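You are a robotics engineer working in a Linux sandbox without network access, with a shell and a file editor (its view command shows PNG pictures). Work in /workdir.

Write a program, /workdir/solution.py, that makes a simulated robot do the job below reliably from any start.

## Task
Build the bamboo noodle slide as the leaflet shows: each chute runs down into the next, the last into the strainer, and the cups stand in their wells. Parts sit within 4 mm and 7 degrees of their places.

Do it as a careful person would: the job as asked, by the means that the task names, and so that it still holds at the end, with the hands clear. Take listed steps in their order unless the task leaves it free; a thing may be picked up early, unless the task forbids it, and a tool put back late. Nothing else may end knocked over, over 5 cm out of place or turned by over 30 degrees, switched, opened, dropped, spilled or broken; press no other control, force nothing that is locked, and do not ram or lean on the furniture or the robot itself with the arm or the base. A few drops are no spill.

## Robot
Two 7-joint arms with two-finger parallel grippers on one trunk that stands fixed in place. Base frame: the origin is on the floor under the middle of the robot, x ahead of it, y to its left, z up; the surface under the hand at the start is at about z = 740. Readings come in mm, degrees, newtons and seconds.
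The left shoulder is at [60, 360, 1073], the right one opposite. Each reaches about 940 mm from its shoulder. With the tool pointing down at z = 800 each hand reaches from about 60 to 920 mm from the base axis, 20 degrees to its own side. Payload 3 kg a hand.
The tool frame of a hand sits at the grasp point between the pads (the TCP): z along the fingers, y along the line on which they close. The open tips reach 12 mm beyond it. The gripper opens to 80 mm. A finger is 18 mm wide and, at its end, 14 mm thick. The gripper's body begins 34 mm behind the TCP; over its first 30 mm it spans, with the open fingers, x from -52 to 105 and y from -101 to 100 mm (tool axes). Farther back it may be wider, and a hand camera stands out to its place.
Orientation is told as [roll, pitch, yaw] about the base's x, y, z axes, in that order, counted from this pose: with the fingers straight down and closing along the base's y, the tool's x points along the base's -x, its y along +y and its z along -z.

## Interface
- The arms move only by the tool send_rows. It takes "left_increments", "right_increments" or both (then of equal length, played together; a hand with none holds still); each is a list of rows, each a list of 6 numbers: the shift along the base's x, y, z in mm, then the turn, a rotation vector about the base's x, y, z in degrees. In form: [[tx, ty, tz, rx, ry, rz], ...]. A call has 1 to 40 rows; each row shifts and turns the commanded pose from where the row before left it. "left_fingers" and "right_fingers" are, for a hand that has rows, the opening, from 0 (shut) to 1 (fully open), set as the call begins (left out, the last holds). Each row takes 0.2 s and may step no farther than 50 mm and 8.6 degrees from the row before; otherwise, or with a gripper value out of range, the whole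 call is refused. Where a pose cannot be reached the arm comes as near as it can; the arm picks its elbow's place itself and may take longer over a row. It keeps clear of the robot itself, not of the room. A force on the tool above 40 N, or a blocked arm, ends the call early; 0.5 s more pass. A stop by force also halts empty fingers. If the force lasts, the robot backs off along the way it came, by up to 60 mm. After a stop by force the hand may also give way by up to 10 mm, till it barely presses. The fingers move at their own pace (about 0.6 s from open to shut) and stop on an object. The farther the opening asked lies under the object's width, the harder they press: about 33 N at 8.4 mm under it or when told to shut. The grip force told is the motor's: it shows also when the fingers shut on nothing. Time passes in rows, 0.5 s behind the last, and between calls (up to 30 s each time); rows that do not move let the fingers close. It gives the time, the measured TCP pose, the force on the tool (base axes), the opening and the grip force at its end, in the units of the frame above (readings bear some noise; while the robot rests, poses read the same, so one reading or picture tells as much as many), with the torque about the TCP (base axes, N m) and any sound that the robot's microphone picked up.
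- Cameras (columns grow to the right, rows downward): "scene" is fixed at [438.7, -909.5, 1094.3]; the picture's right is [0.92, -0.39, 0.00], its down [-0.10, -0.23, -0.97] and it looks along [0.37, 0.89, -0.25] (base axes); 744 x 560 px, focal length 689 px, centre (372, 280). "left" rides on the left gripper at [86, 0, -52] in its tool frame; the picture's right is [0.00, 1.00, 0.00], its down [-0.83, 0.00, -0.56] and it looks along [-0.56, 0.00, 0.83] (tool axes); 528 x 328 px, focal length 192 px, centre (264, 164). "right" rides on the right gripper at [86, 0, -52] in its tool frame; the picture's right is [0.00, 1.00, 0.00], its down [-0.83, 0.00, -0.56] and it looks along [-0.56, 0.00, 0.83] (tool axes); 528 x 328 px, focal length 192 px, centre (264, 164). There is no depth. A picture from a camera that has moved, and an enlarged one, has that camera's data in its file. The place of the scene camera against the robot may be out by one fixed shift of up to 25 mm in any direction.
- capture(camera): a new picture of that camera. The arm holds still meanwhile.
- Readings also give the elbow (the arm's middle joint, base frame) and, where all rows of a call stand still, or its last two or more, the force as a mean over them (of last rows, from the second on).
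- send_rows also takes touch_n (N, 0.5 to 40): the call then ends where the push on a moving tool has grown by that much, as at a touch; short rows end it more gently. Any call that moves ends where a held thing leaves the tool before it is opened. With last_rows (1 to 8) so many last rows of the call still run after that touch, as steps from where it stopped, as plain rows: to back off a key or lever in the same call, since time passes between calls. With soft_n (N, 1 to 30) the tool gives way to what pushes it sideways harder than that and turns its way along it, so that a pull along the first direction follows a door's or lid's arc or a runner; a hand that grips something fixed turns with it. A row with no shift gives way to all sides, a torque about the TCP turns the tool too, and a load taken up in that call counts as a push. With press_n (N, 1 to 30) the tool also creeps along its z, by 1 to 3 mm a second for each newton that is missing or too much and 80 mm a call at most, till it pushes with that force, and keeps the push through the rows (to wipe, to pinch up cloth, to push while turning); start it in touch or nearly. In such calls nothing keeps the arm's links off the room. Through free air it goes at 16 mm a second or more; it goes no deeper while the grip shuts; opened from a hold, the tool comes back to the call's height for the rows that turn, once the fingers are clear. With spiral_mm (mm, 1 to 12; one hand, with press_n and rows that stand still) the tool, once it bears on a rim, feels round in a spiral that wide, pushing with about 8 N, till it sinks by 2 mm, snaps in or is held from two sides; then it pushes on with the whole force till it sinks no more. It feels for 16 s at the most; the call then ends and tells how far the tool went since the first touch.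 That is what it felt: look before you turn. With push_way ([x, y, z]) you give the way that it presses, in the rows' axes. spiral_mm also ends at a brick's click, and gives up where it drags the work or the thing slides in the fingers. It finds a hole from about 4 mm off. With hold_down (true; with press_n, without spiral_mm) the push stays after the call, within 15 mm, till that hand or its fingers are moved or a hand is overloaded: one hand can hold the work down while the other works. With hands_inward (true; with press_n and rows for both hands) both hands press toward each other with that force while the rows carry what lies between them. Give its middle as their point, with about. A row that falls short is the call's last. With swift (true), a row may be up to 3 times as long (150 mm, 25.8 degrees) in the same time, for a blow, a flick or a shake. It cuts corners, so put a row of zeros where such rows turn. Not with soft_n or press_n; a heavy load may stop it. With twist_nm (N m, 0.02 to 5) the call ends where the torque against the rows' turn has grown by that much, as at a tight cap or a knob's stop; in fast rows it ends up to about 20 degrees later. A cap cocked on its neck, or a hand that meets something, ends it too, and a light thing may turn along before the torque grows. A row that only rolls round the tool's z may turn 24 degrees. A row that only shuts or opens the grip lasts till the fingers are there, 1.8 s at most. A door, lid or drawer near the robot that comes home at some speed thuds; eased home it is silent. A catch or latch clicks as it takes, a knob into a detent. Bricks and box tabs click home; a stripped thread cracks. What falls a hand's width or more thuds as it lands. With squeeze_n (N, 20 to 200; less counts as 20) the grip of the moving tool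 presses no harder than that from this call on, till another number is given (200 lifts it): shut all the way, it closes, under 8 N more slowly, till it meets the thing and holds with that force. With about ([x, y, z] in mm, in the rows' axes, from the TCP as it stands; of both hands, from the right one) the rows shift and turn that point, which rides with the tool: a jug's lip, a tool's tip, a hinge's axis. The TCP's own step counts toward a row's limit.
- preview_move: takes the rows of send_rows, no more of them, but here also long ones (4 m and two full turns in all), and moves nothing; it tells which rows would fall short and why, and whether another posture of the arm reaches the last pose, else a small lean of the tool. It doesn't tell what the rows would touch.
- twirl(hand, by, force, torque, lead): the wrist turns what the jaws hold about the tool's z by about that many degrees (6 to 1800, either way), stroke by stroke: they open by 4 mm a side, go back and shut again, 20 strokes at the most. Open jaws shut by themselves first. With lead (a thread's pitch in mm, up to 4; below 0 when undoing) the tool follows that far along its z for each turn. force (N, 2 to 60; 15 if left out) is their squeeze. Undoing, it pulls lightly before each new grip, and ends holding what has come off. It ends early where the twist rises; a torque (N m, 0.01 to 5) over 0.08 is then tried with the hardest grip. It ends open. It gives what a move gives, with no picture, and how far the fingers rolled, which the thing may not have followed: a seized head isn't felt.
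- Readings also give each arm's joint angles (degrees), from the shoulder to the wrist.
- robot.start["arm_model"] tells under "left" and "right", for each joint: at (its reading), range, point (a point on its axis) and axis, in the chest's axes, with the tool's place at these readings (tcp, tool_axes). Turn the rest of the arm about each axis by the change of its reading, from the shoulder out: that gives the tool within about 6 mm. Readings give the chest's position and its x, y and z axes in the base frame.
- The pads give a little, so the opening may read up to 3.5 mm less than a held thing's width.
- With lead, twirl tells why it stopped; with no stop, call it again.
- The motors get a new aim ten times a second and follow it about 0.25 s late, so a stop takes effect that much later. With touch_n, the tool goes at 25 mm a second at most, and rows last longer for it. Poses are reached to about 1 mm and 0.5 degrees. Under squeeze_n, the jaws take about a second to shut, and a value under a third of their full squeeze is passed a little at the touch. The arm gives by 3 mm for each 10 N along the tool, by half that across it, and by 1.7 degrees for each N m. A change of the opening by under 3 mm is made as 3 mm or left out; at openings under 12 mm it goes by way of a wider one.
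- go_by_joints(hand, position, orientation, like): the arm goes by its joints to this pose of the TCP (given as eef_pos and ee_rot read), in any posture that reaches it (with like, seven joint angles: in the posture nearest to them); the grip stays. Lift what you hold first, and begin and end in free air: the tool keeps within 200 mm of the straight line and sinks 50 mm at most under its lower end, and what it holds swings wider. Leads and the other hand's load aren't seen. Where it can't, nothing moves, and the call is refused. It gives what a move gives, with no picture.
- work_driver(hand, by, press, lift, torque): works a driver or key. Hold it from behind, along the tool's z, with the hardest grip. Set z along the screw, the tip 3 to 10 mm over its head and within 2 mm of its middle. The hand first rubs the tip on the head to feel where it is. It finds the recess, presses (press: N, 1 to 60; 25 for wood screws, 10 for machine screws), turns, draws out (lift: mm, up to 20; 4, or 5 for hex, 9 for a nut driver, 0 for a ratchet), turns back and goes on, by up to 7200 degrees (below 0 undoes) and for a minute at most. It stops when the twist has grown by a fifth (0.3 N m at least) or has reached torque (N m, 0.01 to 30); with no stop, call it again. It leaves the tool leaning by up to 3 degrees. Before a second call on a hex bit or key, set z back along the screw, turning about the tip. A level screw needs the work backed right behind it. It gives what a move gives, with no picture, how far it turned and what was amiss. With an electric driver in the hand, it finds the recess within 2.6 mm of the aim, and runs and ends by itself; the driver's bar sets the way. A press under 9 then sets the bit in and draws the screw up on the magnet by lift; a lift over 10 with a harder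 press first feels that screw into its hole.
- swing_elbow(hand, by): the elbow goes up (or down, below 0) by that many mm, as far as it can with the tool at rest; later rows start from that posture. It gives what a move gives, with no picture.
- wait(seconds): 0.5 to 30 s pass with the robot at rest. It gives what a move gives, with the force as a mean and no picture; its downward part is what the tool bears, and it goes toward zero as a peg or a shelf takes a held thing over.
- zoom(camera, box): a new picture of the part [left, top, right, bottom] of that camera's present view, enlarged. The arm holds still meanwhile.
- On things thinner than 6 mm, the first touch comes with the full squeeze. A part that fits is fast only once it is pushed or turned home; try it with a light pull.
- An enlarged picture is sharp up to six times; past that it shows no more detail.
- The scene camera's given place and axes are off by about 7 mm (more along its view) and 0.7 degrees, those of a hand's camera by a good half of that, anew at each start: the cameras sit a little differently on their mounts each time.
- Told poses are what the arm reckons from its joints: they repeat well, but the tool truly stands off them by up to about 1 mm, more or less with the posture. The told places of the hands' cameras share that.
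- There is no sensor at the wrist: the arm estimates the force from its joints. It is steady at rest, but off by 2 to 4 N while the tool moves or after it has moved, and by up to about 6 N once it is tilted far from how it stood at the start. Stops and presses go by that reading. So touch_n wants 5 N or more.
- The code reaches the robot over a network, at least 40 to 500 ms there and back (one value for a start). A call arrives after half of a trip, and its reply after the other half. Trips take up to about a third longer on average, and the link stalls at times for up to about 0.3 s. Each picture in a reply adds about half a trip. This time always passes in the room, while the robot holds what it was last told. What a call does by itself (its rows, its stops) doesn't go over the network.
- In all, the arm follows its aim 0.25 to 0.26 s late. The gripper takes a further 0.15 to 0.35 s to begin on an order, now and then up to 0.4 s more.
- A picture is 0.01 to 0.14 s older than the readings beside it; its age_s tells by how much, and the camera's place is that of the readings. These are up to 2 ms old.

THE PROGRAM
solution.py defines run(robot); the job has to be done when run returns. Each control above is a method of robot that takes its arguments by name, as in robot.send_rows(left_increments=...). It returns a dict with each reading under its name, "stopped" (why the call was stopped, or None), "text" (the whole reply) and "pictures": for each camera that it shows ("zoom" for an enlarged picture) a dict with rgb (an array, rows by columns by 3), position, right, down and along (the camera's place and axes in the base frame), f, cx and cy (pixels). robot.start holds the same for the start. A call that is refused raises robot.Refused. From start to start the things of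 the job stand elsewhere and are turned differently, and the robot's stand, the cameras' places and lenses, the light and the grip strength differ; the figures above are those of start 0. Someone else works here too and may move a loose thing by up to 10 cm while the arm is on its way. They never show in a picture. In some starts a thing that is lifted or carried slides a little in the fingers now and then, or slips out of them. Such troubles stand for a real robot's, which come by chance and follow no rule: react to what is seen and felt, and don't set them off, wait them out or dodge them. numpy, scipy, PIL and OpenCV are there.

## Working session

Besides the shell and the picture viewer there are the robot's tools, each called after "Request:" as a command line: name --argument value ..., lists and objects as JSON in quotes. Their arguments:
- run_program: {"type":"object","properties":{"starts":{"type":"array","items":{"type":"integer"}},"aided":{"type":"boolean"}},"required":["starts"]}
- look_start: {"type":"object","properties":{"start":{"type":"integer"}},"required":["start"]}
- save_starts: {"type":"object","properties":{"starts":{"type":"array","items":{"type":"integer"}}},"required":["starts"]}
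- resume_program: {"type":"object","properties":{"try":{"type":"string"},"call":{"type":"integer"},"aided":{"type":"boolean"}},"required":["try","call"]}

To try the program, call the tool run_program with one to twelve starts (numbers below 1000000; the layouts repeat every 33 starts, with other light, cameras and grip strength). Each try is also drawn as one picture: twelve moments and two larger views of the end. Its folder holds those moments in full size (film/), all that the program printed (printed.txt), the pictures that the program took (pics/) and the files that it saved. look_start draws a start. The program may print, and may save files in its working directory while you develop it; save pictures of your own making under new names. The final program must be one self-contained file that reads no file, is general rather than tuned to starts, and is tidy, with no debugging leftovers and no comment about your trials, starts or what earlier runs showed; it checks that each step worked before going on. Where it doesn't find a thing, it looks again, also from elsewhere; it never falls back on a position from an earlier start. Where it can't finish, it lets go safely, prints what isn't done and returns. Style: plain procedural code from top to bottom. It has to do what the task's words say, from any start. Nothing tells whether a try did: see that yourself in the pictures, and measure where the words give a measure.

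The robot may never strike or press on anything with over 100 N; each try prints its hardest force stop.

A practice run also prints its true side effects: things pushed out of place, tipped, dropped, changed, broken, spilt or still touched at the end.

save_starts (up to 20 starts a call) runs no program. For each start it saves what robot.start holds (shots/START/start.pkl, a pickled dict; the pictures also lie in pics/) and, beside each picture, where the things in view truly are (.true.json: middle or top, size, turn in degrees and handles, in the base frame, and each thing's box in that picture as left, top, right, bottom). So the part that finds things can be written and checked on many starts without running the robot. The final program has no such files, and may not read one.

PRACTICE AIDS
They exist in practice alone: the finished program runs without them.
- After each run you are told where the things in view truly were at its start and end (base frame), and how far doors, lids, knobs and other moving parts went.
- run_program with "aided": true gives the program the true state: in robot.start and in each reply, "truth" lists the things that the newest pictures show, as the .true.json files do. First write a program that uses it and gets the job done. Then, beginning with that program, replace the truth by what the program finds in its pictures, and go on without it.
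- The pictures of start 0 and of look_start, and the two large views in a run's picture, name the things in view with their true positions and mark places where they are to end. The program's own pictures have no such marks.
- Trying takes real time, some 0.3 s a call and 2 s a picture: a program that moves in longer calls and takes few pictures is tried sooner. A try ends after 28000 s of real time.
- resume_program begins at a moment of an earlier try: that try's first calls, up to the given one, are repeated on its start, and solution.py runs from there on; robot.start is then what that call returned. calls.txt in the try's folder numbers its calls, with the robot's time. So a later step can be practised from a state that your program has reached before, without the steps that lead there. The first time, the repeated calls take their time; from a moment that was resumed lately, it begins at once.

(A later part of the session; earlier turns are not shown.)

```bash
cd /workdir && cat src/0_head.py src/a_geom.py src/b_models.py
```

```text
"""Builds the bamboo noodle slide with two arms and their hand cameras.

The parts are found by fitting their edges to the pictures. Each one is taken with a grip that is
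planned against reach and collisions, measured again in the fingers above its place, lowered by
touch and checked. Lengths are in mm, angles in degrees, poses are 4 x 4 matrices in the base frame.
"""
import cv2
import numpy as np
from scipy.spatial import ConvexHull
from scipy.spatial.distance import cdist
from scipy.spatial.transform import Rotation

ANY, BRIGHT, DARK, GREEN, RED, BLUE, WARM, STRANGE = range(8)
TINTS = np.array([[0, 0, 0], [0.33, 0.33, 0.33], [-0.33, -0.33, -0.33], [-0.3, 1, -0.7],
                  [1, -0.5, -0.5], [-0.7, -0.3, 1], [1, 0, -1]], np.float32)


# ---------------------------------------------------------------- poses and shapes

def turn(vector):
    """Rotation matrix of a rotation vector in degrees."""
    return Rotation.from_rotvec(np.radians(np.asarray(vector, float))).as_matrix()


def turn_of(matrix):
    return np.degrees(Rotation.from_matrix(matrix[:3, :3]).as_rotvec())


def frame(place=(0, 0, 0), axes=None):
    pose = np.eye(4)
    pose[:3, 3] = place
    if axes is not None:
        pose[:3, :3] = axes
    return pose


def upright(x, y, z, yaw=0.0):
    return frame((x, y, z), turn((0, 0, yaw)))


def inverse(pose):
    return frame(-pose[:3, :3].T @ pose[:3, 3], pose[:3, :3].T)


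def carry(pose, points):
    return np.asarray(points, float) @ pose[:3, :3].T + pose[:3, 3]


def shifted(pose, shift):
    return frame(pose[:3, 3] + shift, pose[:3, :3])


def nudged(pose, step):
    """The pose shifted by step[:3] and turned about its own origin by step[3:]."""
    return frame(pose[:3, 3] + step[:3], turn(step[3:]) @ pose[:3, :3])


def difference(pose, origin):
    return np.r_[pose[:3, 3] - origin[:3, 3], turn_of(pose[:3, :3] @ origin[:3, :3].T)]


def yaw_of(pose):
    return np.degrees(np.arctan2(pose[1, 0], pose[0, 0]))


def lean_of(pose):
    return np.degrees(np.arccos(np.clip(pose[2, 2], -1, 1)))


def unit(vectors):
    vectors = np.asarray(vectors, float)
    return vectors / np.maximum(np.linalg.norm(vectors, axis=-1, keepdims=True), 1e-9)


def ring(radius, z, count=24, first=0.0, last=360.0):
    angles = np.radians(np.linspace(first, last, count, endpoint=last - first < 360))
    return np.c_[radius * np.cos(angles), radius * np.sin(angles), np.full(count, float(z))]


def rectangle(half_x, half_y, z):
    return np.array([[half_x, half_y, z], [-half_x, half_y, z], [-half_x, -half_y, z], [half_x, -half_y, z]], float)


def block(xs, ys, zs):
    return np.array([[x, y, z] for x in xs for y in ys for z in zs], float)


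def solid(*corners):
    """A convex body, kept as its corners and its bounding planes."""
    corners = np.vstack(corners)
    hull = ConvexHull(corners)
    planes = hull.equations[np.unique(hull.equations.round(3), axis=0, return_index=True)[1]]
    corners = corners[hull.vertices]
    middle = (corners.min(0) + corners.max(0)) / 2
    return dict(corners=corners, planes=planes, middle=middle, radius=np.linalg.norm(corners - middle, axis=1).max())


def line(a, b, count, tint=ANY, toward=(0, 0, 0), margin=0.08):
    """Edge samples: rows of point, direction, a way into the face beside it, and that face's tint."""
    a, b = np.asarray(a, float), np.asarray(b, float)
    share = np.linspace(margin, 1 - margin, count)[:, None]
    return np.c_[a + share * (b - a), np.tile(np.r_[unit(b - a), toward, tint], (count, 1))]


def outline(corners, count, tint=ANY, margin=0.2):
    return np.vstack([line(a, b, count, tint, unit(corners.mean(0) - (a + b) / 2), margin)
                      for a, b in zip(corners, np.roll(corners, -1, 0))])


def circle(radius, z, count, tint=ANY, outward=0.0, upward=0.0, first=0.0, last=360.0):
    points = ring(radius, z, count, first, last)
    along = unit(np.cross((0, 0, 1), points))
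    return np.c_[points, along, outward * np.cross(along, (0, 0, 1)) + (0, 0, upward), np.full(count, tint)]


def placed(pose, edges):
    axes = pose[:3, :3].T
    return np.c_[carry(pose, edges[:, :3]), edges[:, 3:6] @ axes, edges[:, 6:9] @ axes, edges[:, 9]]


def barrel(r0, z0, r1, z1, count, tint=ANY, pose=None, half=False):
    """A round wall, whose outline depends on where it is seen from."""
    return dict(r0=r0, z0=z0, r1=r1, z1=z1, count=count, tint=tint, half=half,
                pose=np.eye(4) if pose is None else pose)


def barrel_edges(wall, eye):
    eye = carry(inverse(wall["pose"]), eye)
    radius = wall["r0"] + (wall["r1"] - wall["r0"]) * (eye[2] - wall["z0"]) / (wall["z1"] - wall["z0"])
    ratio = radius / max(np.hypot(eye[0], eye[1]), 1e-6)
    edges, seen = [], []
    for side in (1, -1):
        angle = np.arctan2(eye[1], eye[0]) + side * np.arccos(np.clip(ratio, -1, 1))
        c, s = np.cos(angle), np.sin(angle)
        edges.append(line((wall["r0"] * c, wall["r0"] * s, wall["z0"]), (wall["r1"] * c, wall["r1"] * s, wall["z1"]),
                          wall["count"], wall["tint"], (-c, -s, 0)))
        seen += [abs(ratio) < 0.95 and not (wall["half"] and c < 0.12)] * wall["count"]
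    return placed(wall["pose"], np.vstack(edges)), np.array(seen)


# ---------------------------------------------------------------- the kit

PEG = 16.0
POSTS = {"post %d" % (k + 1): 58.0 + 43.0 * k for k in range(5)}
BOARD_TOP = 22.0
WELL_FLOOR = 14.0
PEG_PLACES = [(99.0, -56.4), (144.0, 15.6), (67.0, 63.7), (-53.0, 63.7), (-153.0, 63.7)]
TUB_WELL = (4.0, -42.3)
CUP_WELLS = [(-83.0, -60.3), (-118.0, -0.3), (-152.0, -60.3)]
TROUGH = frame((0, 0, 41.4), turn((0, 97, 0)))
PIPE = frame((0, 0, 36.2), turn((0, 100.4, 0)))


def shell(r0, z0, r1, z1, first=0.0, last=360.0):
    """Points about 6 mm apart on a round wall."""
    steps = int(np.hypot(r1 - r0, z1 - z0) / 6) + 2
    return np.vstack([ring(r, z, int(r * np.radians(last - first) / 6) + 3, first, last)
                      for r, z in zip(np.linspace(r0, r1, steps), np.linspace(z0, z1, steps))])


def drum(r0, z0, r1, z1):
    return np.vstack([ring(r0, z0, 20), ring(r1, z1, 20)])


def spots(points, tint):
    return np.c_[points, np.full(len(points), tint)]


def peg_shape(z):
    foot, shoulder, top = rectangle(7.5, 7.5, z), rectangle(7.5, 7.5, z + 13), rectangle(5.5, 5.5, z + PEG)
    edges = [outline(foot, 3), outline(shoulder, 3), outline(top, 3, BRIGHT)]
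    edges += [line(a, b, 3, margin=0.2) for a, b in zip(foot, shoulder)]
    return np.vstack(edges), np.vstack([foot, shoulder, top])


def resting(skin, middle, down):
    """The pose of a part that rests at the origin with this direction of its own pointing down."""
    axes = turn((0, 180, 0))
    if down[:2] != (0, 0):
        axes = turn(unit(np.cross(down, (0, 0, -1))) * np.degrees(np.arccos(-unit(down)[2])))
    return frame(np.r_[-(axes @ middle)[:2], -(skin @ axes[2]).min()], axes)


def spread_in(corners, count):
    """Points far apart from each other, a little inside a convex body."""
    points = [corners[0]]
    while len(points) < count:
        points.append(corners[np.linalg.norm(corners[:, None] - points, axis=2).min(1).argmax()])
    return points + 3.5 * unit(corners.mean(0) - points)


def model(edges, walls, bodies, skin, colours, symmetry, downs=()):
    """What is known of a part: its edges, round walls, convex bodies, surface points, coloured spots when
    it stands, the turn that leaves it the same, and the ways it can lie."""
    edges, skin = np.vstack(edges), np.vstack(skin)
    middle = (skin.min(0) + skin.max(0)) / 2
    tinted = edges[edges[:, 9] != ANY]
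    marks = [np.c_[tinted, np.zeros(len(tinted))][::max(1, len(tinted) // 40)]]
    for wall, side in ((wall, side) for wall in walls for side in (1, -1) if wall["tint"] != ANY):
        axis = line((0, 0, wall["z0"]), (0, 0, wall["z1"]), wall["count"] // 2, wall["tint"])
        marks.append(np.c_[placed(wall["pose"], axis), side * np.linspace(wall["r0"], wall["r1"], len(axis))])
    bulk = spots(np.vstack([spread_in(body, 30 // len(bodies)) for body in bodies]), STRANGE)
    return dict(edges=edges, walls=walls, solids=[solid(body) for body in bodies], skin=skin, marks=np.vstack(marks),
                spots=np.vstack(colours), bulk=bulk, symmetry=symmetry,
                middle=middle, radius=np.linalg.norm(skin - middle, axis=1).max(),
                rests=[resting(skin, middle, down) for down in downs])


def board_model():
    top, bottom = rectangle(190, 98.5, BOARD_TOP), rectangle(190, 98.5, 0)
    peg_edges, peg_body = peg_shape(BOARD_TOP)
    pegs = [frame((u, v, 0)) for u, v in PEG_PLACES]
    edges = [outline(top, 24, WARM, 0.03), placed(frame((*TUB_WELL, 0)), circle(47.2, BOARD_TOP, 48, BRIGHT, 1))]
    edges += [placed(frame((u, v, 0)), circle(23.5, BOARD_TOP, 24, BRIGHT, 1)) for u, v in CUP_WELLS]
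    edges += [placed(peg, peg_edges) for peg in pegs]
    peg_bodies = [carry(peg, peg_body) for peg in pegs]
    return model(edges, [], [np.vstack([top, bottom])] + peg_bodies,
                 [outline(top, 40, margin=0)[:, :3], bottom] + peg_bodies,
                 [spots(block((-165, -80, 0, 80, 165), (-75, 30, 80), [BOARD_TOP]), WARM)], 360)


def post_model(height):
    z = height - PEG
    peg_edges, peg_body = peg_shape(z)
    return model([peg_edges, circle(16.8, 0, 32, GREEN, 0, 1), circle(15.4, z, 32, BRIGHT, -1)],
                 [barrel(16.8, 0, 16.8, z, 16, GREEN)], [drum(16.8, 0, 16.8, z), peg_body],
                 [shell(17, 0, 17, z), peg_body],
                 [spots(block([0], [0], np.linspace(4, max(z - 40, 6), 5)), GREEN),
                  spots(block([0], [0], (z, z + 8, z + 14)), BRIGHT)], 90, [(1, 0, 0)])


def cup_model():
    return model([circle(27, 47.4, 40, BRIGHT, -1), circle(24.35, 47.4, 40, BRIGHT, 1), circle(21, 0, 24),
                  circle(22.5, 11.7, 24, BLUE, 0, 1), circle(25.7, 36.9, 24, BLUE, 0, -1)],
                 [barrel(21, 0, 22.5, 11.7, 2), barrel(22.5, 11.7, 25.7, 36.9, 6, BLUE), barrel(25.7, 36.9, 27, 47.4, 2)],
                 [drum(21, 0, 27, 47.4)], [shell(21, 0, 27, 47.8)],
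                 [spots(ring(25.7, 47.4, 8), BRIGHT), spots(ring(33, 47.4, 6), DARK)], 0,
                 [(1, 0, -0.126), (0, 0, 1)])


def tub_model():
    return model([circle(49.2, 43.9, 48, BRIGHT, -1), circle(45.5, 43.9, 48, BRIGHT, 1), circle(45.1, 0, 40, WARM, 0, 1)],
                 [barrel(45.1, 0, 49.2, 43.9, 8, WARM)], [drum(45.1, 0, 49.2, 43.9)], [shell(45.1, 0, 49.2, 43.9)],
                 [spots(ring(47.3, 43.9, 10), BRIGHT), spots(ring(56, 43.9, 6), DARK)], 0)


def strainer_model():
    return model([circle(49.5, 34.7, 48, RED, -1), circle(38.9, 34.7, 48, BRIGHT, 1), circle(33.5, 0, 32, RED, 0, 1)],
                 [barrel(33.5, 0, 39.9, 32.7, 8, RED), barrel(8, 39, 8, 48, 4)],
                 [drum(33.5, 0, 39.9, 32.7), drum(49.5, 32.7, 49.5, 34.7), drum(8, 38, 8, 50)],
                 [shell(33.5, 0, 39.9, 32.7), shell(40, 34.7, 49.5, 34.7), shell(8, 38, 8, 50)],
                 [spots(ring(44, 34.7, 10), RED)], 0)


def chute_model():
    outer, inner, back, front, wall = 22.1, 18.2, -69.75, 70.4, 4.1
    edges = [line((0, -outer, back), (0, outer, back), 8, BRIGHT, (0, 0, 1)),
             line((0, -inner, back + wall), (0, inner, back + wall), 8, BRIGHT, (0, 0, -1)),
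             circle(outer, back, 12, WARM, -1, 0, -80, 80), circle(outer, front, 12, ANY, 0, 0, -80, 80),
             circle(inner, front, 12, BRIGHT, 0, -1, -80, 80)]
    for side in (1, -1):
        edges += [line((0, side * outer, back), (0, side * outer, front), 16, BRIGHT, (0, -side, 0), 0.04),
                  line((0, side * inner, back + wall), (0, side * inner, front), 16, BRIGHT, (0, side, 0), 0.04)]
    trough = np.vstack([ring(outer, back, 11, -90, 90), ring(outer, front, 11, -90, 90)])
    return model([placed(TROUGH, np.vstack(edges)), circle(16.8, 0, 24, GREEN, 0, 1)],
                 [barrel(outer, back, outer, front, 14, GREEN, TROUGH, True), barrel(16.8, 0, 16.8, 20, 5, GREEN)],
                 [carry(TROUGH, trough), drum(16.8, 0, 16.8, 22)],
                 [carry(TROUGH, shell(outer, back, outer, front, -90, 90)), shell(16.8, 0, 16.8, 20),
                  carry(TROUGH, block([0], (-12, 0, 12), [back]))],
                 [spots(carry(TROUGH, block([0], (-17, 17), (-60, -20, 20, 60))), BRIGHT),
                  spots(carry(TROUGH, block([0], (-29, 29), (-50, 0, 50))), DARK)], 360,
                 [(-0.015, 1, -0.126), (-0.015, -1, -0.126), (0.122, 0, 0.993)])


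def spout_model():
    return model([circle(26, 66.2, 40, BRIGHT, -1), circle(22.3, 66.2, 40, BRIGHT, 1), circle(26, 21.7, 32, GREEN, 0, 1),
                  circle(16.8, 0, 24, GREEN, 0, 1), placed(PIPE, circle(6.2, 54, 12, BRIGHT, 0, -1))]
                 + [placed(PIPE, line((0, y, 30), (0, y, 54), 8, BRIGHT, (0, -y, 0))) for y in (-6.2, 6.2)],
                 [barrel(26, 21.7, 26, 66.2, 8, GREEN), barrel(16.8, 0, 16.8, 21.7, 4, GREEN),
                  barrel(6.2, 28, 6.2, 54, 8, BRIGHT, PIPE)],
                 [drum(26, 21.7, 26, 66.2), drum(16.8, 0, 16.8, 21.7), carry(PIPE, drum(5.8, 20, 5.8, 54))],
                 [shell(26, 21.7, 26, 66.2), shell(16.8, 0, 16.8, 21.7), carry(PIPE, shell(6.2, 26, 6.2, 54))],
                 [spots(ring(24.2, 66.2, 6), BRIGHT), spots(carry(PIPE, block([0], [0], (40, 48))), BRIGHT),
                  spots(block([0], [0], (5, 20)), GREEN)], 360,
                 [(0.37, 0.93, 0), (0.37, -0.93, 0), (0, 0, 1)])


def leaflet_model():
    card = frame(axes=turn((0, 30, 0)))
    corners = carry(card, [(0, 210, 0), (0, 210, 297), (0, -210, 297), (0, -210, 0)])
    return model([outline(corners, 16, BRIGHT, 0.04)], [], [np.vstack([corners, block([170], (-200, 200), [0])])],
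                 [carry(card, block([0], np.linspace(-210, 210, 22), np.linspace(0, 297, 16)))],
                 [spots(carry(card, block([0], (-200, 0, 100, 200), (8, 110, 200))), BRIGHT),
                  spots(carry(card, block([0], (-190, -100), (20, 80))), WARM),
                  spots(block([-14], (-180, -60, 60, 180), [0]), DARK)], 360)


MODELS = dict(board=board_model(), leaflet=leaflet_model(), cup=cup_model(), tub=tub_model(), strainer=strainer_model(),
              chute=chute_model(), spout=spout_model(), **{name: post_model(POSTS[name]) for name in POSTS})


# ---------------------------------------------------------------- the hand

HANDS = ("left", "right")
SIDE = dict(left=1, right=-1)
DOWN = np.diag([-1.0, 1.0, -1.0])
PALM = solid(block((-20, 20), (-97, 97), [-34]), block((-24, 24), (-101, 101), [-44]),
             block((-32, 32), (-103, 103), (-100, -150)))
HAND = [PALM, solid(block((-53, -20), (-20, 20), (-44, -86))),
        solid(block((68, 106), (-17, 17), (-42, -82)), block([28], (-8, 8), (-85, -108))),
        solid(ring(50, -105, 10), ring(52, -295, 10))]
FINGERS = {}


def fingers_at(opening):
    """The two fingers in the tool frame, each as a tip and a shank."""
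    half = round(opening) / 2
    if half not in FINGERS:
        tip = block((-9, 9), (half, half + 14), (-7, 12))
        shank = np.vstack([block((-9, 9), (half + 7, half + 15), [2]),
                           block((-10.5, 10.5), (half + 10, half + 27), (-22, -34))])
        FINGERS[half] = [solid(body * (1, side, 1)) for body in (tip, shank) for side in (1, -1)]
    return FINGERS[half]


def grip_family(spot, pitch, width, opening, cost, headings=range(0, 360, 15), flips=(0,), short=0):
    """One way to hold a part, at each heading round its axis: the tool's pose in the part's frame."""
    hand = [frame(axes=turn((0, pitch, 0)) @ turn((0, 0, flip)) @ DOWN) @ frame((0, 0, -short)) for flip in flips]
    cost += min(abs(pitch) / 40, 1.3) ** 2
    return [[dict(tool=upright(0, 0, 0, heading) @ spot @ tool, heading=heading, width=width, opening=opening, cost=cost)
             for heading in headings] for tool in hand]


def all_grips():
    """Grips from above for parts that stand, then grips from the side and from below for fallen ones."""
    grips = {kind: [] for kind in MODELS}
    for pitch in (0, 12, -12, 24, -24, 34, -34, 44, -44, 52, -52):
        short = 4 * (abs(pitch) > 40)
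        for kind, height in POSTS.items():
            low_camera = max(0, -pitch - 12) / 40
            grips[kind] += grip_family(frame((0, 0, height - PEG - 12 - short / 2)), pitch, 33.4, 45, low_camera, short=short)
        grips["spout"] += grip_family(frame((0, 0, 54 - short / 2)), pitch, 51.8, 64, 0, short=short)
        grips["cup"] += grip_family(frame((0, 0, 38 - 1.5 * short)), pitch, 51.8 - short / 2, 64, short / 4, short=short)
        grips["chute"] += grip_family(frame((0, 67.3, 48.7), turn((7, 0, 0))), pitch, 4.1, 16, 3.5, [90], (0, 180))
        if abs(pitch) < 50:
            for roll in (0, 11, -11):
                across = frame((0, 0, 36.5), turn((roll, 0, 0)))
                grips["chute"] += grip_family(across, pitch, 43.2, 56, abs(roll) / 10, [0], (0, 180))
            for side, roll in ((1, 20), (-1, 20), (1, 28), (-1, 28)):
                wall = TROUGH @ frame(axes=turn((0, -90, 0)) @ turn((-side * roll, 0, 0))) @ frame((0, side * 20.15, 7))
                grips["chute"] += grip_family(wall, pitch - 7, 4.6, 16, 1.5, [0], (0, 180))
        if abs(pitch) < 40:
            wall = frame((0, 46.4, 34), turn((-5.4, 0, 0)))
            grips["tub"] += grip_family(wall, pitch, 4.2, 18, 0, np.arange(0, 360, 22.5), (0, 180))
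            grips["strainer"] += grip_family(frame((0, 0, 44)), pitch, 15, 28, 0)
    for pitch in (sign * angle for angle in (66, 90, 112, 128, 138) for sign in (1, -1)):
        for kind, height in POSTS.items():
            for z in {min(20, height / 3), (height - PEG) / 2, max(height - 40, height / 3)}:
                grips[kind] += grip_family(frame((0, 0, z)), pitch, 33.4, 45, abs(z / height - 0.45), (0, 180), short=3)
        grips["cup"] += grip_family(frame((0, 0, 20)), pitch, 47.5, 62, 0, range(0, 360, 30), short=3)
        grips["spout"] += grip_family(frame((0, 0, 8)), pitch, 33.4, 45, 0, short=2)
        grips["spout"] += grip_family(frame((0, 0, 46)), pitch, 51.8, 63, 0, short=7)
    for pitch in (78, 90, 102, 114, 126, 138, 156, 180):
        grips["chute"] += grip_family(frame((0, 0, 2.5)), pitch, 33.4, 45, 0, range(0, 360, 18), (0, 180), short=4)
    return grips


GRIPS = all_grips()
```

```bash
cd /workdir && cat src/c_vision.py
```

```text
# ---------------------------------------------------------------- pictures

def view_of(picture, mount, shake, blinds):
    """A picture with what is needed to read it. Pictures from one standpoint share their shake."""
    left, _, right = np.linalg.svd(np.c_[picture["right"], picture["down"], picture["along"]])
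    image = cv2.GaussianBlur(np.asarray(picture["rgb"], np.float32), (0, 0), 0.8)
    return dict(told=frame(picture["position"], left @ right), mount=mount, shake=shake, f=picture["f"],
                centre=np.array([picture["cx"] - 0.5, picture["cy"] - 0.5]), size=np.array(image.shape[1::-1]),
                logs=np.log(image + 12), blinds=blinds)


def lens_of(view):
    """The true pose of the camera: the told one, with its mount's error and this standpoint's own."""
    return nudged(view["told"] @ frame(view["mount"][:3], turn(view["mount"][3:])), view["shake"])


def project(view, points):
    seen = carry(inverse(lens_of(view)), points)
    depth = np.maximum(seen[..., 2:], 1e-3)
    pixels = seen[..., :2] / depth * view["f"] + view["centre"]
    inside = (depth[..., 0] > 15) & (pixels > 3).all(-1) & (pixels < view["size"] - 4).all(-1)
    return pixels, depth[..., 0], inside


def hidden(points, eye, bodies, margin=-0.25):
    """Which points lie behind one of the convex bodies, seen from the eye."""
    covered = np.zeros(len(points), bool)
    rays = points - eye
    lengths = np.linalg.norm(rays, axis=1)
    for pose, body in bodies:
        middle = carry(pose, body["middle"]) - eye
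        along = np.clip(rays @ middle / lengths ** 2, 0, 1)
        near = ~covered & (np.linalg.norm(rays * along[:, None] - middle, axis=1) < body["radius"] + margin + 1)
        if near.any():
            normals = body["planes"][:, :3] @ pose[:3, :3].T
            offsets = body["planes"][:, 3] - normals @ pose[:3, 3] - margin
            at_point, at_eye = points[near] @ normals.T + offsets, normals @ eye + offsets
            crossing = at_point / np.where(at_point == at_eye, 1e-9, at_point - at_eye)
            enters = np.where(at_point > 0, np.where(at_eye > 0, 2, crossing), 0).max(1)
            leaves = np.where((at_eye > 0) & (at_point <= 0), crossing, 1).min(1)
            covered[near] = enters < leaves
    return covered


def bodies_of(things):
    return [(thing["pose"], body) for thing in things for body in MODELS[thing["kind"]]["solids"]]


def visible_edges(thing, view, others):
    """The thing's edge samples that this view should show, in the thing's own frame."""
    shape, pose, eye = MODELS[thing["kind"]], thing["pose"], lens_of(view)[:3, 3]
    edges = shape["edges"].copy()
    if lean_of(pose) > 20:
        edges[hidden(carry(pose, edges[:, :3] + 2 * edges[:, 6:9]), eye, bodies_of([thing])), 9] = ANY
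    walls = [barrel_edges(wall, carry(inverse(pose), eye)) for wall in shape["walls"]]
    edges = np.vstack([edges] + [samples[seen] for samples, seen in walls])
    edges = edges[project(view, carry(pose, edges[:, :3]))[2]]
    if len(edges):
        edges = edges[~hidden(carry(pose, edges[:, :3]), eye, bodies_of([thing]))]
    if len(edges):
        points = carry(pose, edges[:, :3])
        around = bodies_of([other for other in others if other is not thing])
        edges = edges[~(hidden(points, eye, around) | hidden(points, eye, view["blinds"], 1.5))]
    return edges


def measure_edges(view, edges, span):
    """For edge samples in the base frame: how far off the picture's edge is (pixels), its contrast,
    and the pixels that a sample moves across itself for each mm along the base's axes."""
    lens = lens_of(view)
    pixels, depth, _ = project(view, edges[:, :3])
    sheet = np.cross(edges[:, :3] - lens[:3, 3], edges[:, 3:6])
    sheet *= np.where((sheet * edges[:, 6:9]).sum(1) < 0, -1, 1)[:, None]
    normal = sheet @ lens[:3, :2]
    length = np.maximum(np.linalg.norm(normal, axis=1, keepdims=True), 1e-6)
    normal, gain = normal / length, sheet / length * (view["f"] / depth)[:, None]
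    reach = int(np.clip(span * view["f"] / np.median(depth), 3, 40))
    steps = np.arange(-reach - 1, reach + 2)
    profile = 0
    for aside in (-1.3, 0, 1.3):
        path = (pixels + aside * normal[:, ::-1] * (1, -1))[:, None] + steps[None, :, None] * normal[:, None]
        profile = profile + cv2.remap(view["logs"], path.astype(np.float32), None, cv2.INTER_LINEAR,
                                      borderMode=cv2.BORDER_REPLICATE) / 3
    light = np.exp(profile)
    slope = np.linalg.norm(light[:, 2:] - light[:, :-2], axis=2)
    change = profile[:, 2:] - profile[:, :-2]
    fitting = (change * TINTS[edges[:, 9].astype(int)][:, None]).sum(2) >= 0
    peak = np.zeros(slope.shape, bool)
    peak[:, 1:-1] = (slope[:, 1:-1] >= slope[:, 2:]) & (slope[:, 1:-1] >= slope[:, :-2])
    contrast = np.linalg.norm(change, axis=2) * (peak & fitting)
    merit = np.sqrt(np.minimum(contrast, 0.5)) * np.exp(-2.0 * (steps[1:-1] / reach) ** 2)
    best, rows = merit.argmax(1).clip(1, 2 * reach - 1), np.arange(len(edges))
    before, top, after = slope[rows, best - 1], slope[rows, best], slope[rows, best + 1]
    between = np.clip(0.5 * (before - after) / np.minimum(before - 2 * top + after, -1e-6), -0.5, 0.5)
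    return steps[1:-1][best] + between, contrast[rows, best], gain


def adjust(groups, views, others, spans, shake=None, mount=None):
    """Fits poses to the pictures' edges, searching the given spans (mm) in turn. Each group is a list of
    things that move as one, a frame to move them in, and how far they may be off in it (6 values).
    The cameras' shakes and mounts are fitted too if their leeway is given."""
    shakes = list({id(view["shake"]): view["shake"] for view in views}.values()) if shake is not None else []
    mounts = list({id(view["mount"]): view["mount"] for view in views}.values()) if mount is not None else []
    slot = {id(values): 6 * (len(groups) + k) for k, values in enumerate(shakes + mounts)}
    leeway = np.concatenate([group[2] for group in groups] + [shake] * len(shakes) + [mount] * len(mounts))
    moved = np.concatenate([np.zeros(6 * len(groups))] + shakes + mounts)
    around = list({id(thing): thing for thing in others + [t for group in groups for t in group[0]]}.values())
    for count, span in enumerate(spans):
        if count % 3 == 0:
            shown = [(k, thing, view, visible_edges(thing, view, around))
                     for k, group in enumerate(groups) for thing in group[0] for view in views]
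        weights, pull = np.diag(1 / leeway ** 2), -moved / leeway ** 2
        for k, thing, view, edges in shown:
            if len(edges) < 6:
                continue
            edges, lens = placed(thing["pose"], edges), lens_of(view)
            miss, contrast, gain = measure_edges(view, edges, span)
            rates = np.zeros((len(edges), len(moved)))
            rates[:, 6 * k:][:, :6] = leverage(edges[:, :3], gain, groups[k][1])
            if shakes:
                rates[:, slot[id(view["shake"])]:][:, :6] = -leverage(edges[:, :3], gain, frame(lens[:3, 3]))
            if mounts:
                rates[:, slot[id(view["mount"])]:][:, :6] = -leverage(edges[:, :3], gain, lens)
            scale = np.maximum(0.7, 0.4 * span * np.linalg.norm(gain, axis=1))
            trust = np.clip(contrast / 0.12 - 0.25, 0, 1) / ((1 + (miss / scale) ** 2) * np.maximum(scale, 1.2)) ** 2
            weights += rates.T @ (rates * trust[:, None])
            pull += rates.T @ (trust * miss)
        step = np.linalg.solve(weights, pull)
        moved += step
        for k, (things, pivot, _) in enumerate(groups):
            motion = pivot @ nudged(np.eye(4), step[6 * k:][:6]) @ inverse(pivot)
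            for thing in things:
                thing["pose"] = motion @ thing["pose"]
        for values in shakes + mounts:
            values += step[slot[id(values)]:][:6]


def leverage(points, gain, pivot):
    """Pixels that edge samples move for each mm along, and each degree about, the pivot's axes."""
    return np.c_[gain @ pivot[:3, :3], np.radians(np.cross(points - pivot[:3, 3], gain)) @ pivot[:3, :3]]


def support(thing, views, others, within=0.7, plain=False, beyond=None):
    """The share of the thing's visible, tinted edges that the pictures bear out, and their number.
    Beyond is an axis of the thing and a distance along it, where the edges that count begin."""
    hits = count = 0
    for view in views:
        edges = visible_edges(thing, view, others)
        edges = edges[(edges[:, 9] != ANY) | plain]
        edges = edges if beyond is None else edges[edges[:, beyond[0]] > beyond[1]]
        if len(edges) >= 6:
            miss, contrast, gain = measure_edges(view, placed(thing["pose"], edges), 2 * within)
            hits += ((np.abs(miss) < np.maximum(1.0, within * np.linalg.norm(gain, axis=1))) & (contrast > 0.06)).sum()
            count += len(edges)
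    return hits / max(count, 1), count


# ---------------------------------------------------------------- searching

def clues_of(view, table):
    """Maps of each tint against the table's colour, of what is neither table nor wood, and of the tints' edges
    in eight directions."""
    if "clues" not in view:
        pixels, _, inside = project(view, block(range(580, 1000, 20), range(-440, 460, 20), [table]))
        columns, rows = pixels[inside].round().astype(int).T
        plain = view["logs"][rows, columns] if inside.sum() > 30 else view["logs"].reshape(-1, 3)
        logs = view["logs"] - np.median(plain, axis=0)
        tinted, reddish, yellowish = logs @ TINTS[1:].T, logs[..., 0] - logs[..., 1], logs[..., 1] - logs[..., 2]
        colours = np.clip(tinted / np.float32([0.35, 0.35, 0.45, 0.6, 0.4, 0.35]), 0, 1)
        colours[..., DARK - 1] = 1 - colours[..., BRIGHT - 1]
        wooden = np.clip((reddish - 0.14) / 0.08, 0, 1) * np.clip((yellowish - reddish / 4) / 0.06, 0, 1)
        strange = np.max([logs.mean(2) / 0.17, np.abs(yellowish) / 0.12, np.abs(reddish) / 0.15], axis=0)
        strange = cv2.medianBlur(np.clip(strange - 1, 0, 1) * (1 - wooden), 3)
        across, down = (cv2.Sobel(tinted, cv2.CV_32F, *order, scale=0.25) for order in ((1, 0), (0, 1)))
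        slope, heading = np.hypot(across, down), np.arctan2(down, across)
        strength = np.clip(slope / np.float32([0.22, 0.22, 0.2, 0.25, 0.2, 0.12]), 0, 1)
        edges = [(255 * strength * np.clip(4 * np.cos(heading - k * np.pi / 4) - 2.7, 0, 1)).astype(np.uint8)
                 for k in range(8)]
        view["clues"] = dict(colours=cv2.dilate((255 * np.dstack([colours, strange])).astype(np.uint8), np.ones((3, 3))),
                             free=uncovered(view, []), edges={0: np.stack(edges)})
    return view["clues"]


def uncovered(view, bodies):
    """A map of where the picture shows neither the hands nor these bodies."""
    free = np.ones(view["size"][::-1], np.uint8)
    for pose, body in view["blinds"] + bodies:
        corners, depth, _ = project(view, carry(pose, body["corners"]))
        if (depth > 10).sum() > 2:
            cv2.fillConvexPoly(free, cv2.convexHull(corners[depth > 10].round().astype(np.int32)), 0)
    return cv2.erode(free, np.ones((5, 5)))


def widened(clues, reach):
    """The edge maps spread by so many pixels to all sides, and the stride at which they are kept."""
    stride = (reach + 3) // 2
    if reach not in clues["edges"]:
        kernel, first = np.ones((2 * reach + 1, 2 * reach + 1)), (stride - 1) // 2
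        layers = [cv2.dilate(layer, kernel)[first::stride, first::stride] for layer in clues["edges"][0]]
        clues["edges"][reach] = np.pad(np.stack(layers), ((0, 0), (0, 1), (0, 1), (0, 0)))
    return clues["edges"][reach], stride


def look_up(view, clues, points):
    """Rows and columns of points in the camera's frame, and which of them are in plain sight."""
    depth = np.maximum(points[..., 2], 1)
    columns = (points[..., 0] / depth * view["f"] + view["centre"][0] + 0.5).astype(np.int32)
    rows = (points[..., 1] / depth * view["f"] + view["centre"][1] + 0.5).astype(np.int32)
    seen = (depth > 15) & (columns >= 0) & (rows >= 0) & (columns < view["size"][0]) & (rows < view["size"][1])
    rows, columns = rows * seen, columns * seen
    return rows, columns, seen & (clues["free"][rows, columns] > 0)


def likeness(marks, poses, views, table, slack=0.0):
    """For many poses at once, how well coloured spots fit, or with a slack (mm) how well edge marks do."""
    if len(poses) > 3000:
        return np.concatenate([likeness(marks, part, views, table, slack) for part in np.array_split(poses, 2)])
    marks, tints = marks.astype(np.float32), marks[:, 9 if slack else 3].astype(int) - 1
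    total, count = np.zeros(len(poses)), np.zeros(len(poses))
    for view in views:
        clues = clues_of(view, table)
        local = (inverse(lens_of(view)) @ poses).astype(np.float32)
        axes = local[:, :3, :3].transpose(0, 2, 1)
        points = marks[:, :3] @ axes + local[:, None, :3, 3]
        if slack:
            sheet = np.cross(points, marks[:, 3:6] @ axes)
            sheet /= np.linalg.norm(sheet, axis=2, keepdims=True) + 1e-6
            points += sheet * marks[:, 10:]
            sheet *= np.sign((sheet * (marks[:, 6:9] @ axes)).sum(2, keepdims=True) - marks[:, 10:])
        rows, columns, seen = look_up(view, clues, points)
        if not seen.any():
            continue
        if slack:
            maps, stride = widened(clues, int(min(slack * view["f"] / np.median(points[..., 2][seen]) + 0.3, 12)))
            heading = np.round(np.arctan2(sheet[..., 1], sheet[..., 0]) * 4 / np.pi).astype(int) % 8
            values = maps[heading, rows // stride, columns // stride, tints]
        else:
            values = clues["colours"][rows, columns, tints]
        total += (values * seen).sum(1) / 255
        count += seen.sum(1)
    return total / (count + 0.4 * len(marks))


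def merits(kind, poses, views, table, slack, fallen):
    """How well the edges and the colours of a kind of thing fit at each of these poses."""
    shape = MODELS[kind]
    colours = likeness(shape["bulk" if fallen else "spots"], poses, views, table)
    return likeness(shape["marks"], poses, views, table, slack) + (1.0 if fallen else 0.3) * colours


def polish(kind, pose, pivot, leeway, views, table, slacks, tries=200, fallen=False):
    """Random search round a pose, moved in the pivot's frame, narrowing as it goes."""
    chance = np.random.default_rng(0)
    for slack in slacks:
        steps = chance.normal(size=(tries, 6)) * leeway * slack / slacks[0] * chance.uniform(0.3, 1.3, (tries, 1))
        steps[0] = 0
        motions = np.tile(np.eye(4), (tries, 1, 1))
        motions[:, :3, :3], motions[:, :3, 3] = Rotation.from_rotvec(np.radians(steps[:, 3:])).as_matrix(), steps[:, :3]
        poses = pivot @ motions @ inverse(pivot) @ pose
        scores = merits(kind, poses, views, table, slack, fallen)
        pose = poses[scores.argmax()]
    return pose, scores.max()


def peaks(kind, poses, scores, apart, most):
    """The best of the poses that are not much like a better one, each with a frame at its middle."""
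    middles, found = poses[:, :3, :3] @ MODELS[kind]["middle"] + poses[:, :3, 3], []
    ways = poses[:, :3, 2:3] if MODELS[kind]["symmetry"] < 360 else poses[:, :3, :3]
    while len(found) < most and scores.max(initial=0) > 0.3:
        best = scores.argmax()
        found.append((poses[best], frame(middles[best])))
        same_way = (ways * ways[best]).sum(1).min(1) > 0.85
        scores[(np.linalg.norm(middles - middles[best], axis=1) < apart) & same_way] = 0
    return found


def standing_guesses(kind, places, views, table, most):
    """The likeliest poses for a thing that stands on one of the places, each with its merit."""
    large, round_ = MODELS[kind]["radius"] > 150, MODELS[kind]["symmetry"] < 360
    poses = []
    for yaw in [0] if round_ else range(-60, 61, 6) if kind == "leaflet" else range(0, 360, 6 if large else 12):
        turned = np.tile(upright(0, 0, 0, yaw), (len(places), 1, 1))
        turned[:, :3, 3] = places
        scores = likeness(MODELS[kind]["spots"], turned, views, table)
        order = np.argsort(-scores)[:3000 if round_ or kind == "leaflet" else 600]
        poses.append(turned[order[(scores[order] > 0.35) | large]])
    poses, slack = np.concatenate(poses), 10.0 if large else 3.6
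    leeway = np.array([slack, slack, 0, 0, 0, 0 if round_ else 3 if large else 6])
    found = [polish(kind, pose, pivot, leeway, views, table, (slack, 0.7 * slack, 1.5, 1))
             for pose, pivot in peaks(kind, poses, merits(kind, poses, views, table, slack, False), 7 * slack, most)]
    return sorted(found, key=lambda entry: -entry[1])


def fallen_guesses(kind, places, views, table, count=240000):
    """The likeliest poses for a part that lies or leans in any way on the table, the board or other parts,
    with some point of it at one of the places."""
    shape, chance = MODELS[kind], np.random.default_rng(0)
    lying = [turn((0, 0, yaw)) @ rest[:3, :3] for rest in [np.eye(4)] + shape["rests"] for yaw in range(0, 360, 2)]
    axes = np.vstack([lying, Rotation.from_quat(chance.normal(size=(5000, 4))).as_matrix()])
    axes = axes if shape["rests"] else axes[axes[:, 2, 2] > 0.2]
    picks = chance.integers(chance.choice((len(lying), len(axes), len(axes)), count))
    poses = np.tile(np.eye(4), (count, 1, 1))
    poses[:, :3, :3] = axes[picks]
    poses[:, :3, 3] = chance.choice(places, count) - (axes[picks] @ chance.choice(shape["skin"], count)[..., None])[..., 0]
    height = poses[:, 2, 3] + (axes[:, 2] @ shape["skin"].T).min(1)[picks] - table
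    poses[:, 2, 3] += np.select([height < 11, height < 35], [-height, BOARD_TOP - height])
    poses = poses[np.argsort(-likeness(shape["bulk"], poses, views, table))[:24000]]
    leeway = np.array([9, 9, 7, 13, 13, 13]) * np.minimum(1, [1] * 3 + [55 / shape["radius"]] * 3)
    found = [polish(kind, pose, pivot, leeway, views, table, (7, 7, 6, 5, 4, 4, 3, 3, 2, 2, 1.5), 250, True)
             for pose, pivot in peaks(kind, poses, merits(kind, poses, views, table, 7, True), 16, 40)]
    return sorted(found, key=lambda entry: -entry[1])[:20]
```

```bash
cd /workdir && sed -n 1,300p src/d_plan.py
```

```text
# ---------------------------------------------------------------- the leaflet's steps and the map

STEPS = ([("tub", "tub", "board", upright(*TUB_WELL, WELL_FLOOR)), ("strainer", "strainer", "tub", upright(0, 0, 11.2))]
         + [("cup %d" % (k + 1), "cup", "board", upright(*well, WELL_FLOOR)) for k, well in enumerate(CUP_WELLS)]
         + [(name, name, "board", upright(*place, BOARD_TOP)) for name, place in zip(POSTS, PEG_PLACES)]
         + [("chute %d" % (k + 1), "chute", name, upright(0, 0, POSTS[name] - PEG, yaw))
            for k, (name, yaw) in enumerate(zip(POSTS, (180, -90, 0, 0)))]
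         + [("spout", "spout", "post 5", upright(0, 0, POSTS["post 5"] - PEG))])
STEPS = {name: dict(kind=kind, base=base, seat=seat) for name, kind, base, seat in STEPS}
PARTS = {step["kind"]: sum(other["kind"] == step["kind"] for other in STEPS.values()) for step in STEPS.values()}
FLOW = ["spout", "chute 4", "chute 3", "chute 2", "chute 1", "strainer"]
world = {}


def new_thing(kind, pose, lost=False):
    """An entry of the map. Its step is the one that it has fulfilled; a lost thing keeps its last pose."""
    return dict(kind=kind, pose=pose, step=None, lost=lost, sought=False, failed=[], tries=0, moves=0)


def present():
    return [thing for thing in world["things"] if not thing["lost"]]


def missing():
    return [thing for thing in world["things"] if thing["lost"]]


def loose_parts():
    return [thing for thing in present() if thing["step"] is None and thing["kind"] in PARTS]


def borne_by(thing):
    return [other for other in present() if other["step"] in STEPS and STEPS[other["step"]]["base"] == thing["step"]]


def held_down_by(thing):
    """What has to come off before a built part can: what it bears, and what pours into it."""
    return borne_by(thing) + [other for other in present() if (other["step"], thing["step"]) in zip(FLOW, FLOW[1:])]


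def is_done(name):
    return any(thing["step"] == name for thing in present())


def seat_of(name):
    """Where the part of this step belongs, with the board where it is now."""
    return world["board"]["pose"] if name == "board" else seat_of(STEPS[name]["base"]) @ STEPS[name]["seat"]


def skin_of(thing):
    return carry(thing["pose"], MODELS[thing["kind"]]["skin"])


def middle_of(thing):
    return carry(thing["pose"], MODELS[thing["kind"]]["middle"])


def is_standing(thing):
    return lean_of(thing["pose"]) < 4 and abs(thing["pose"][2, 3] - world["table"]) < 4


def over_board(points, margin=0):
    return (np.abs(carry(inverse(world["board"]["pose"]), points)[:, :2]) < (190 + margin, 98.5 + margin)).all(1)


# ---------------------------------------------------------------- reach and room

STANDOFF = 45.0
HOVER = 24.0
LIFT = 32.0
AMPLE = 30.0
STEEPEST = -0.45
SWEEP = 34.0
TRIES_A_PART = 12
TRIES_IN_ALL = 70


def posture(hand, tool):
    """Where the wrist and the elbow will be for this tool pose, how far the arm is stretched, and how
    far the last joint is turned toward the robot's middle."""
    shoulder, axis = world["shoulders"][hand], tool[:3, 2]
    flange = tool[:3, 3] - 207 * axis
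    inward = (shoulder - flange) * (1, 1, 0.5)
    offset = unit(inward - (inward @ axis) * axis)
    wrist = flange + 88 * offset
    stretch = np.linalg.norm(wrist - shoulder)
    along = (wrist - shoulder) / stretch
    middle = min((stretch ** 2 + 326.6 ** 2 - 392.8 ** 2) / (2 * stretch), 326.0)
    elbow = shoulder + middle * along + np.sqrt(326.6 ** 2 - middle ** 2) * unit((0, 0, 1) - along[2] * along)
    twist = SIDE[hand] * np.degrees(np.arctan2(-offset @ tool[:3, 1], offset @ tool[:3, 0]))
    return wrist, elbow, stretch, (twist + 135) % 360 - 135


def strain(hand, tool, farthest=715.0):
    """How awkward a tool pose is for an arm: infinite where it cannot take it."""
    wrist, elbow, stretch, twist = posture(hand, tool)
    drop = np.degrees(np.arcsin(unit(elbow - wrist)[2])) + 12
    outward = unit((wrist - world["shoulders"][hand]) * (1, 1, 0))
    bend = 90 - drop - np.degrees(np.arctan2(tool[:3, 2] @ outward, -tool[2, 2]))
    if not (330 < stretch < farthest and -107 < twist < 197 and bend > -15 and tool[2, 2] < STEEPEST):
        return np.inf
    return max(0, stretch - 675) / 25 + max(0, stretch - 705) / 2 + max(0, 15 - bend) / 25 + max(0, abs(twist - 45) - 125) / 40


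def cloud(parts):
    """Sets of points as one, sorted from the top down."""
    points = np.vstack(parts + [np.zeros((1, 3))])
    return points[np.argsort(-points[:, 2])]


def surroundings(*without):
    """The surface points of everything on the table but the given things."""
    return cloud([skin_of(thing) for thing in world["things"] if all(thing is not other for other in without)])


def fixed_points():
    return surroundings(*loose_parts(), *missing())


def gap(bodies, points, floor=True):
    """The least distance from convex bodies to the points, the table and the board, up to AMPLE."""
    least = AMPLE
    for pose, body in bodies:
        corners = carry(pose, body["corners"])
        low, high = corners.min(0) - least, corners.max(0) + least
        near = points[:np.searchsorted(-points[:, 2], -low[2])]
        near = near[((near > low) & (near < high)).all(1)]
        if len(near):
            normals = body["planes"][:, :3] @ pose[:3, :3].T
            least = min(least, (near @ normals.T + body["planes"][:, 3] - normals @ pose[:3, 3]).max(1).min())
        if floor and low[2] < world["table"] + BOARD_TOP:
            local = carry(inverse(world["board"]["pose"]), corners)
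            least = min(least, corners[:, 2].min() - world["table"], (np.abs(local) - (190, 98.5, BOARD_TOP)).max(1).min())
    return least


def room(hand, tool, opening, points, load=None):
    """The least distance from the hand, the forearm and the load (kind and pose in the tool) to anything."""
    bodies = [(tool, body) for body in fingers_at(opening) + HAND]
    if load is not None:
        bodies += [(tool @ load[1], body) for body in MODELS[load[0]]["solids"]]
    wrist, elbow, _, _ = posture(hand, tool)
    near = points[:np.searchsorted(-points[:, 2], 70 + AMPLE - wrist[2])] - wrist
    forearm = elbow - wrist
    along = np.clip(near @ forearm / (forearm @ forearm), 0, 1)
    arm = np.linalg.norm(near - along[:, None] * forearm, axis=1).min(initial=np.inf) - 70
    return min(gap(bodies, points), arm, wrist[2] - 70 - world["table"])


def backed(tool, distance):
    return tool @ frame((0, 0, -distance))


def raised(pose, height):
    return shifted(pose, (0, 0, height))


def grip_fits(kind, grip):
    """Whether the open hand gets to this grip without touching the part itself."""
    if "fits" not in grip:
        skin, bodies = cloud([MODELS[kind]["skin"]]), fingers_at(grip["opening"]) + HAND
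        grip["fits"] = all(gap([(backed(grip["tool"], back), body) for body in bodies], skin, False) > 1
                           for back in (0, 12, 25))
    return grip["fits"]


def access(hand, tool, opening, points):
    """What it costs to come in along the fingers and to leave upward with the part, or the reverse."""
    cost = strain(hand, tool)
    if cost == np.inf:
        return cost
    ways = [backed(tool, STANDOFF), raised(tool, LIFT), backed(tool, STANDOFF / 2)]
    cost, least = max(cost, strain(hand, ways[0]), strain(hand, ways[1])), AMPLE
    for pose in [tool] + ways:
        if cost < np.inf and least > 2.5:
            least = min(least, room(hand, pose, opening, points))
    return cost + max(0, 14 - least) ** 2 / 22 if least > 2.5 else np.inf


def way_out(kind, pose, points):
    """A shift that lifts a part from this pose past whatever is over it, or None. From its seat it must go straight up."""
    shape, ways = MODELS[kind], [np.array([0, 0, LIFT])]
    points = points[np.linalg.norm(points - carry(pose, shape["middle"]), axis=1) < shape["radius"] + 1.3 * LIFT]
    if lean_of(pose) > 10 or pose[2, 3] < world["table"] + 5:
        ways += list(ring(18, LIFT, 8)) + list(ring(32, 0.7 * LIFT, 8))
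    for way in ways:
        inside = [carry(inverse(shifted(pose, share * way)), points) for share in (0, 0.35, 0.7, 1)]
        distances = np.min([(inside @ body["planes"][:, :3].T + body["planes"][:, 3]).max(2) for body in shape["solids"]], 0)
        if not ((distances[0] > 0) & (distances.min(0) < -4)).any():
            return way
    return None


def grip_costs(kind, pose, points, partner=None):
    """For each hand and family of grips, the cost of each heading on a part at this pose. Given other
    such costs, only the grips that can serve there too are weighed."""
    points = points[np.linalg.norm(points[:, :2] - pose[:2, 3], axis=1) < 330 + 2 * MODELS[kind]["radius"]]
    costs = {hand: [np.full(len(family), np.inf) for family in GRIPS[kind]] for hand in HANDS}
    for hand in () if way_out(kind, pose, points) is None else HANDS:
        for row, family in enumerate(GRIPS[kind]):
            serves = costs[hand][row] > 0 if partner is None else partner[hand][row] < np.inf
            for column in np.flatnonzero(serves | (MODELS[kind]["symmetry"] < 360 and serves.any())):
                grip = family[column]
                tool = pose @ grip["tool"]
                if tool[2, 2] < STEEPEST and grip_fits(kind, grip):
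                    costs[hand][row][column] = grip["cost"] / 2 + access(hand, tool, grip["opening"], points)
    return costs


def lowest(costs):
    return min(row.min() for hand in HANDS for row in costs[hand])


def hardship(kind, pose, points):
    """The cost of the best grip on a part at this pose, or of the first one that is easy."""
    least = np.inf
    for grip in () if way_out(kind, pose, points) is None else (grip for family in GRIPS[kind] for grip in family):
        for hand in HANDS:
            if least > 2 and (pose @ grip["tool"])[2, 2] < STEEPEST and grip_fits(kind, grip):
                least = min(least, grip["cost"] / 2 + access(hand, pose @ grip["tool"], grip["opening"], points))
    return least


def best_move(thing, takes, goal, gives):
    """The best grip that serves both at the thing's place and at the goal, or at one as good as the goal."""
    best, symmetry = dict(cost=np.inf), MODELS[thing["kind"]]["symmetry"]
    for hand in HANDS:
        for family, taking, giving in zip(GRIPS[thing["kind"]], takes[hand], gives[hand]):
            if taking.min() + giving.min() >= best["cost"]:
                continue
            headings = np.array([grip["heading"] for grip in family])
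            turns = headings[None, :] - headings[:, None]
            swings = np.abs((turns + yaw_of(goal) - yaw_of(thing["pose"]) + 180) % 360 - 180)
            costs = taking[:, None] + giving[None, :] + swings / 250
            if symmetry:
                costs[turns % symmetry != 0] = np.inf
            for k, grip in enumerate(family):
                costs[k] += sum(3 if failed is grip else 1.5 * is_alike(failed, grip)
                                for used, failed in thing["failed"] if used == hand)
            first, second = np.unravel_index(costs.argmin(), costs.shape)
            if costs[first, second] < best["cost"]:
                best = dict(cost=costs[first, second], hand=hand, thing=thing, grip=family[first],
                            goal=goal @ upright(0, 0, 0, turns[first, second]), step=None)
    return best


def is_alike(grip, other):
    return (grip["tool"][:3, :3] * other["tool"][:3, :3]).sum() > 2.8


def free_spots(thing, rest=np.eye(4), shun=()):
    """Poses on the open table where the thing could be set down, the handiest first."""
    shape, points, found = MODELS[thing["kind"]], surroundings(thing), []
    any_way = shape["symmetry"] < 360 and abs(rest[2, 2]) > 0.99
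    for x, y in block((600, 620, 640, 670, 720, 780, 850), range(-455, 500, 35), [0])[:, :2]:
        for yaw in [yaw_of(world["board"]["pose"])] if any_way else range(0, 360, 45):
            pose = upright(x, y, world["table"], yaw) @ rest
            skin = carry(pose, shape["skin"][::5])
            if skin[:, 0].min() > 555 and not over_board(skin, 12).any():
                around = gap([(pose, body) for body in shape["solids"]], points, False)
                crowd = sum(max(0, 190 - np.linalg.norm(place - (x, y))) for place in shun)
                if around > 14:
                    found.append((abs(y + 20) / 150 + abs(x - 640) / 100 + (AMPLE - around) / 10 + crowd / 40, pose))
    return [pose for _, pose in sorted(found, key=lambda entry: entry[0])]


def takes_of(thing):
    return grip_costs(thing["kind"], thing["pose"], surroundings(thing))


def move_aside(thing, takes, goals, outlook=None):
    """The best move to one of these spots of the table. An outlook gives the cost of going on from a spot."""
    points, best, reached, useful = surroundings(thing), dict(cost=np.inf), 0, 0
    for goal in goals if lowest(takes) < np.inf else []:
        move = best_move(thing, takes, goal, grip_costs(thing["kind"], goal, points, takes))
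        if move["cost"] < np.inf and outlook:
            reached += 1
            move["cost"] += outlook(move["goal"])
        useful += move["cost"] < np.inf
        if move["cost"] + 0.1 * useful < best["cost"]:
            best = move
        if useful >= (5 if best["cost"] < 6 else 15) or reached >= 80:
            break
    return best


def make_room(thing, poses, depth=2, to_sweep=False):
    """A move that takes away a part which hinders the hand at the thing's place or at its goal.
    What is built is only taken off where nothing else helps."""
    places = [pose[:2, 3] for pose in poses]

    def distance(other):
        return min(np.linalg.norm(middle_of(other)[:2] - place) for place in places) - 2 * MODELS[other["kind"]]["radius"]

    def hardship_without(others, *added):
        points = cloud([surroundings(thing, *others), *added])
        return sweep_move(thing, points)["cost"] if to_sweep else sum(hardship(thing["kind"], pose, points) for pose in poses)
```

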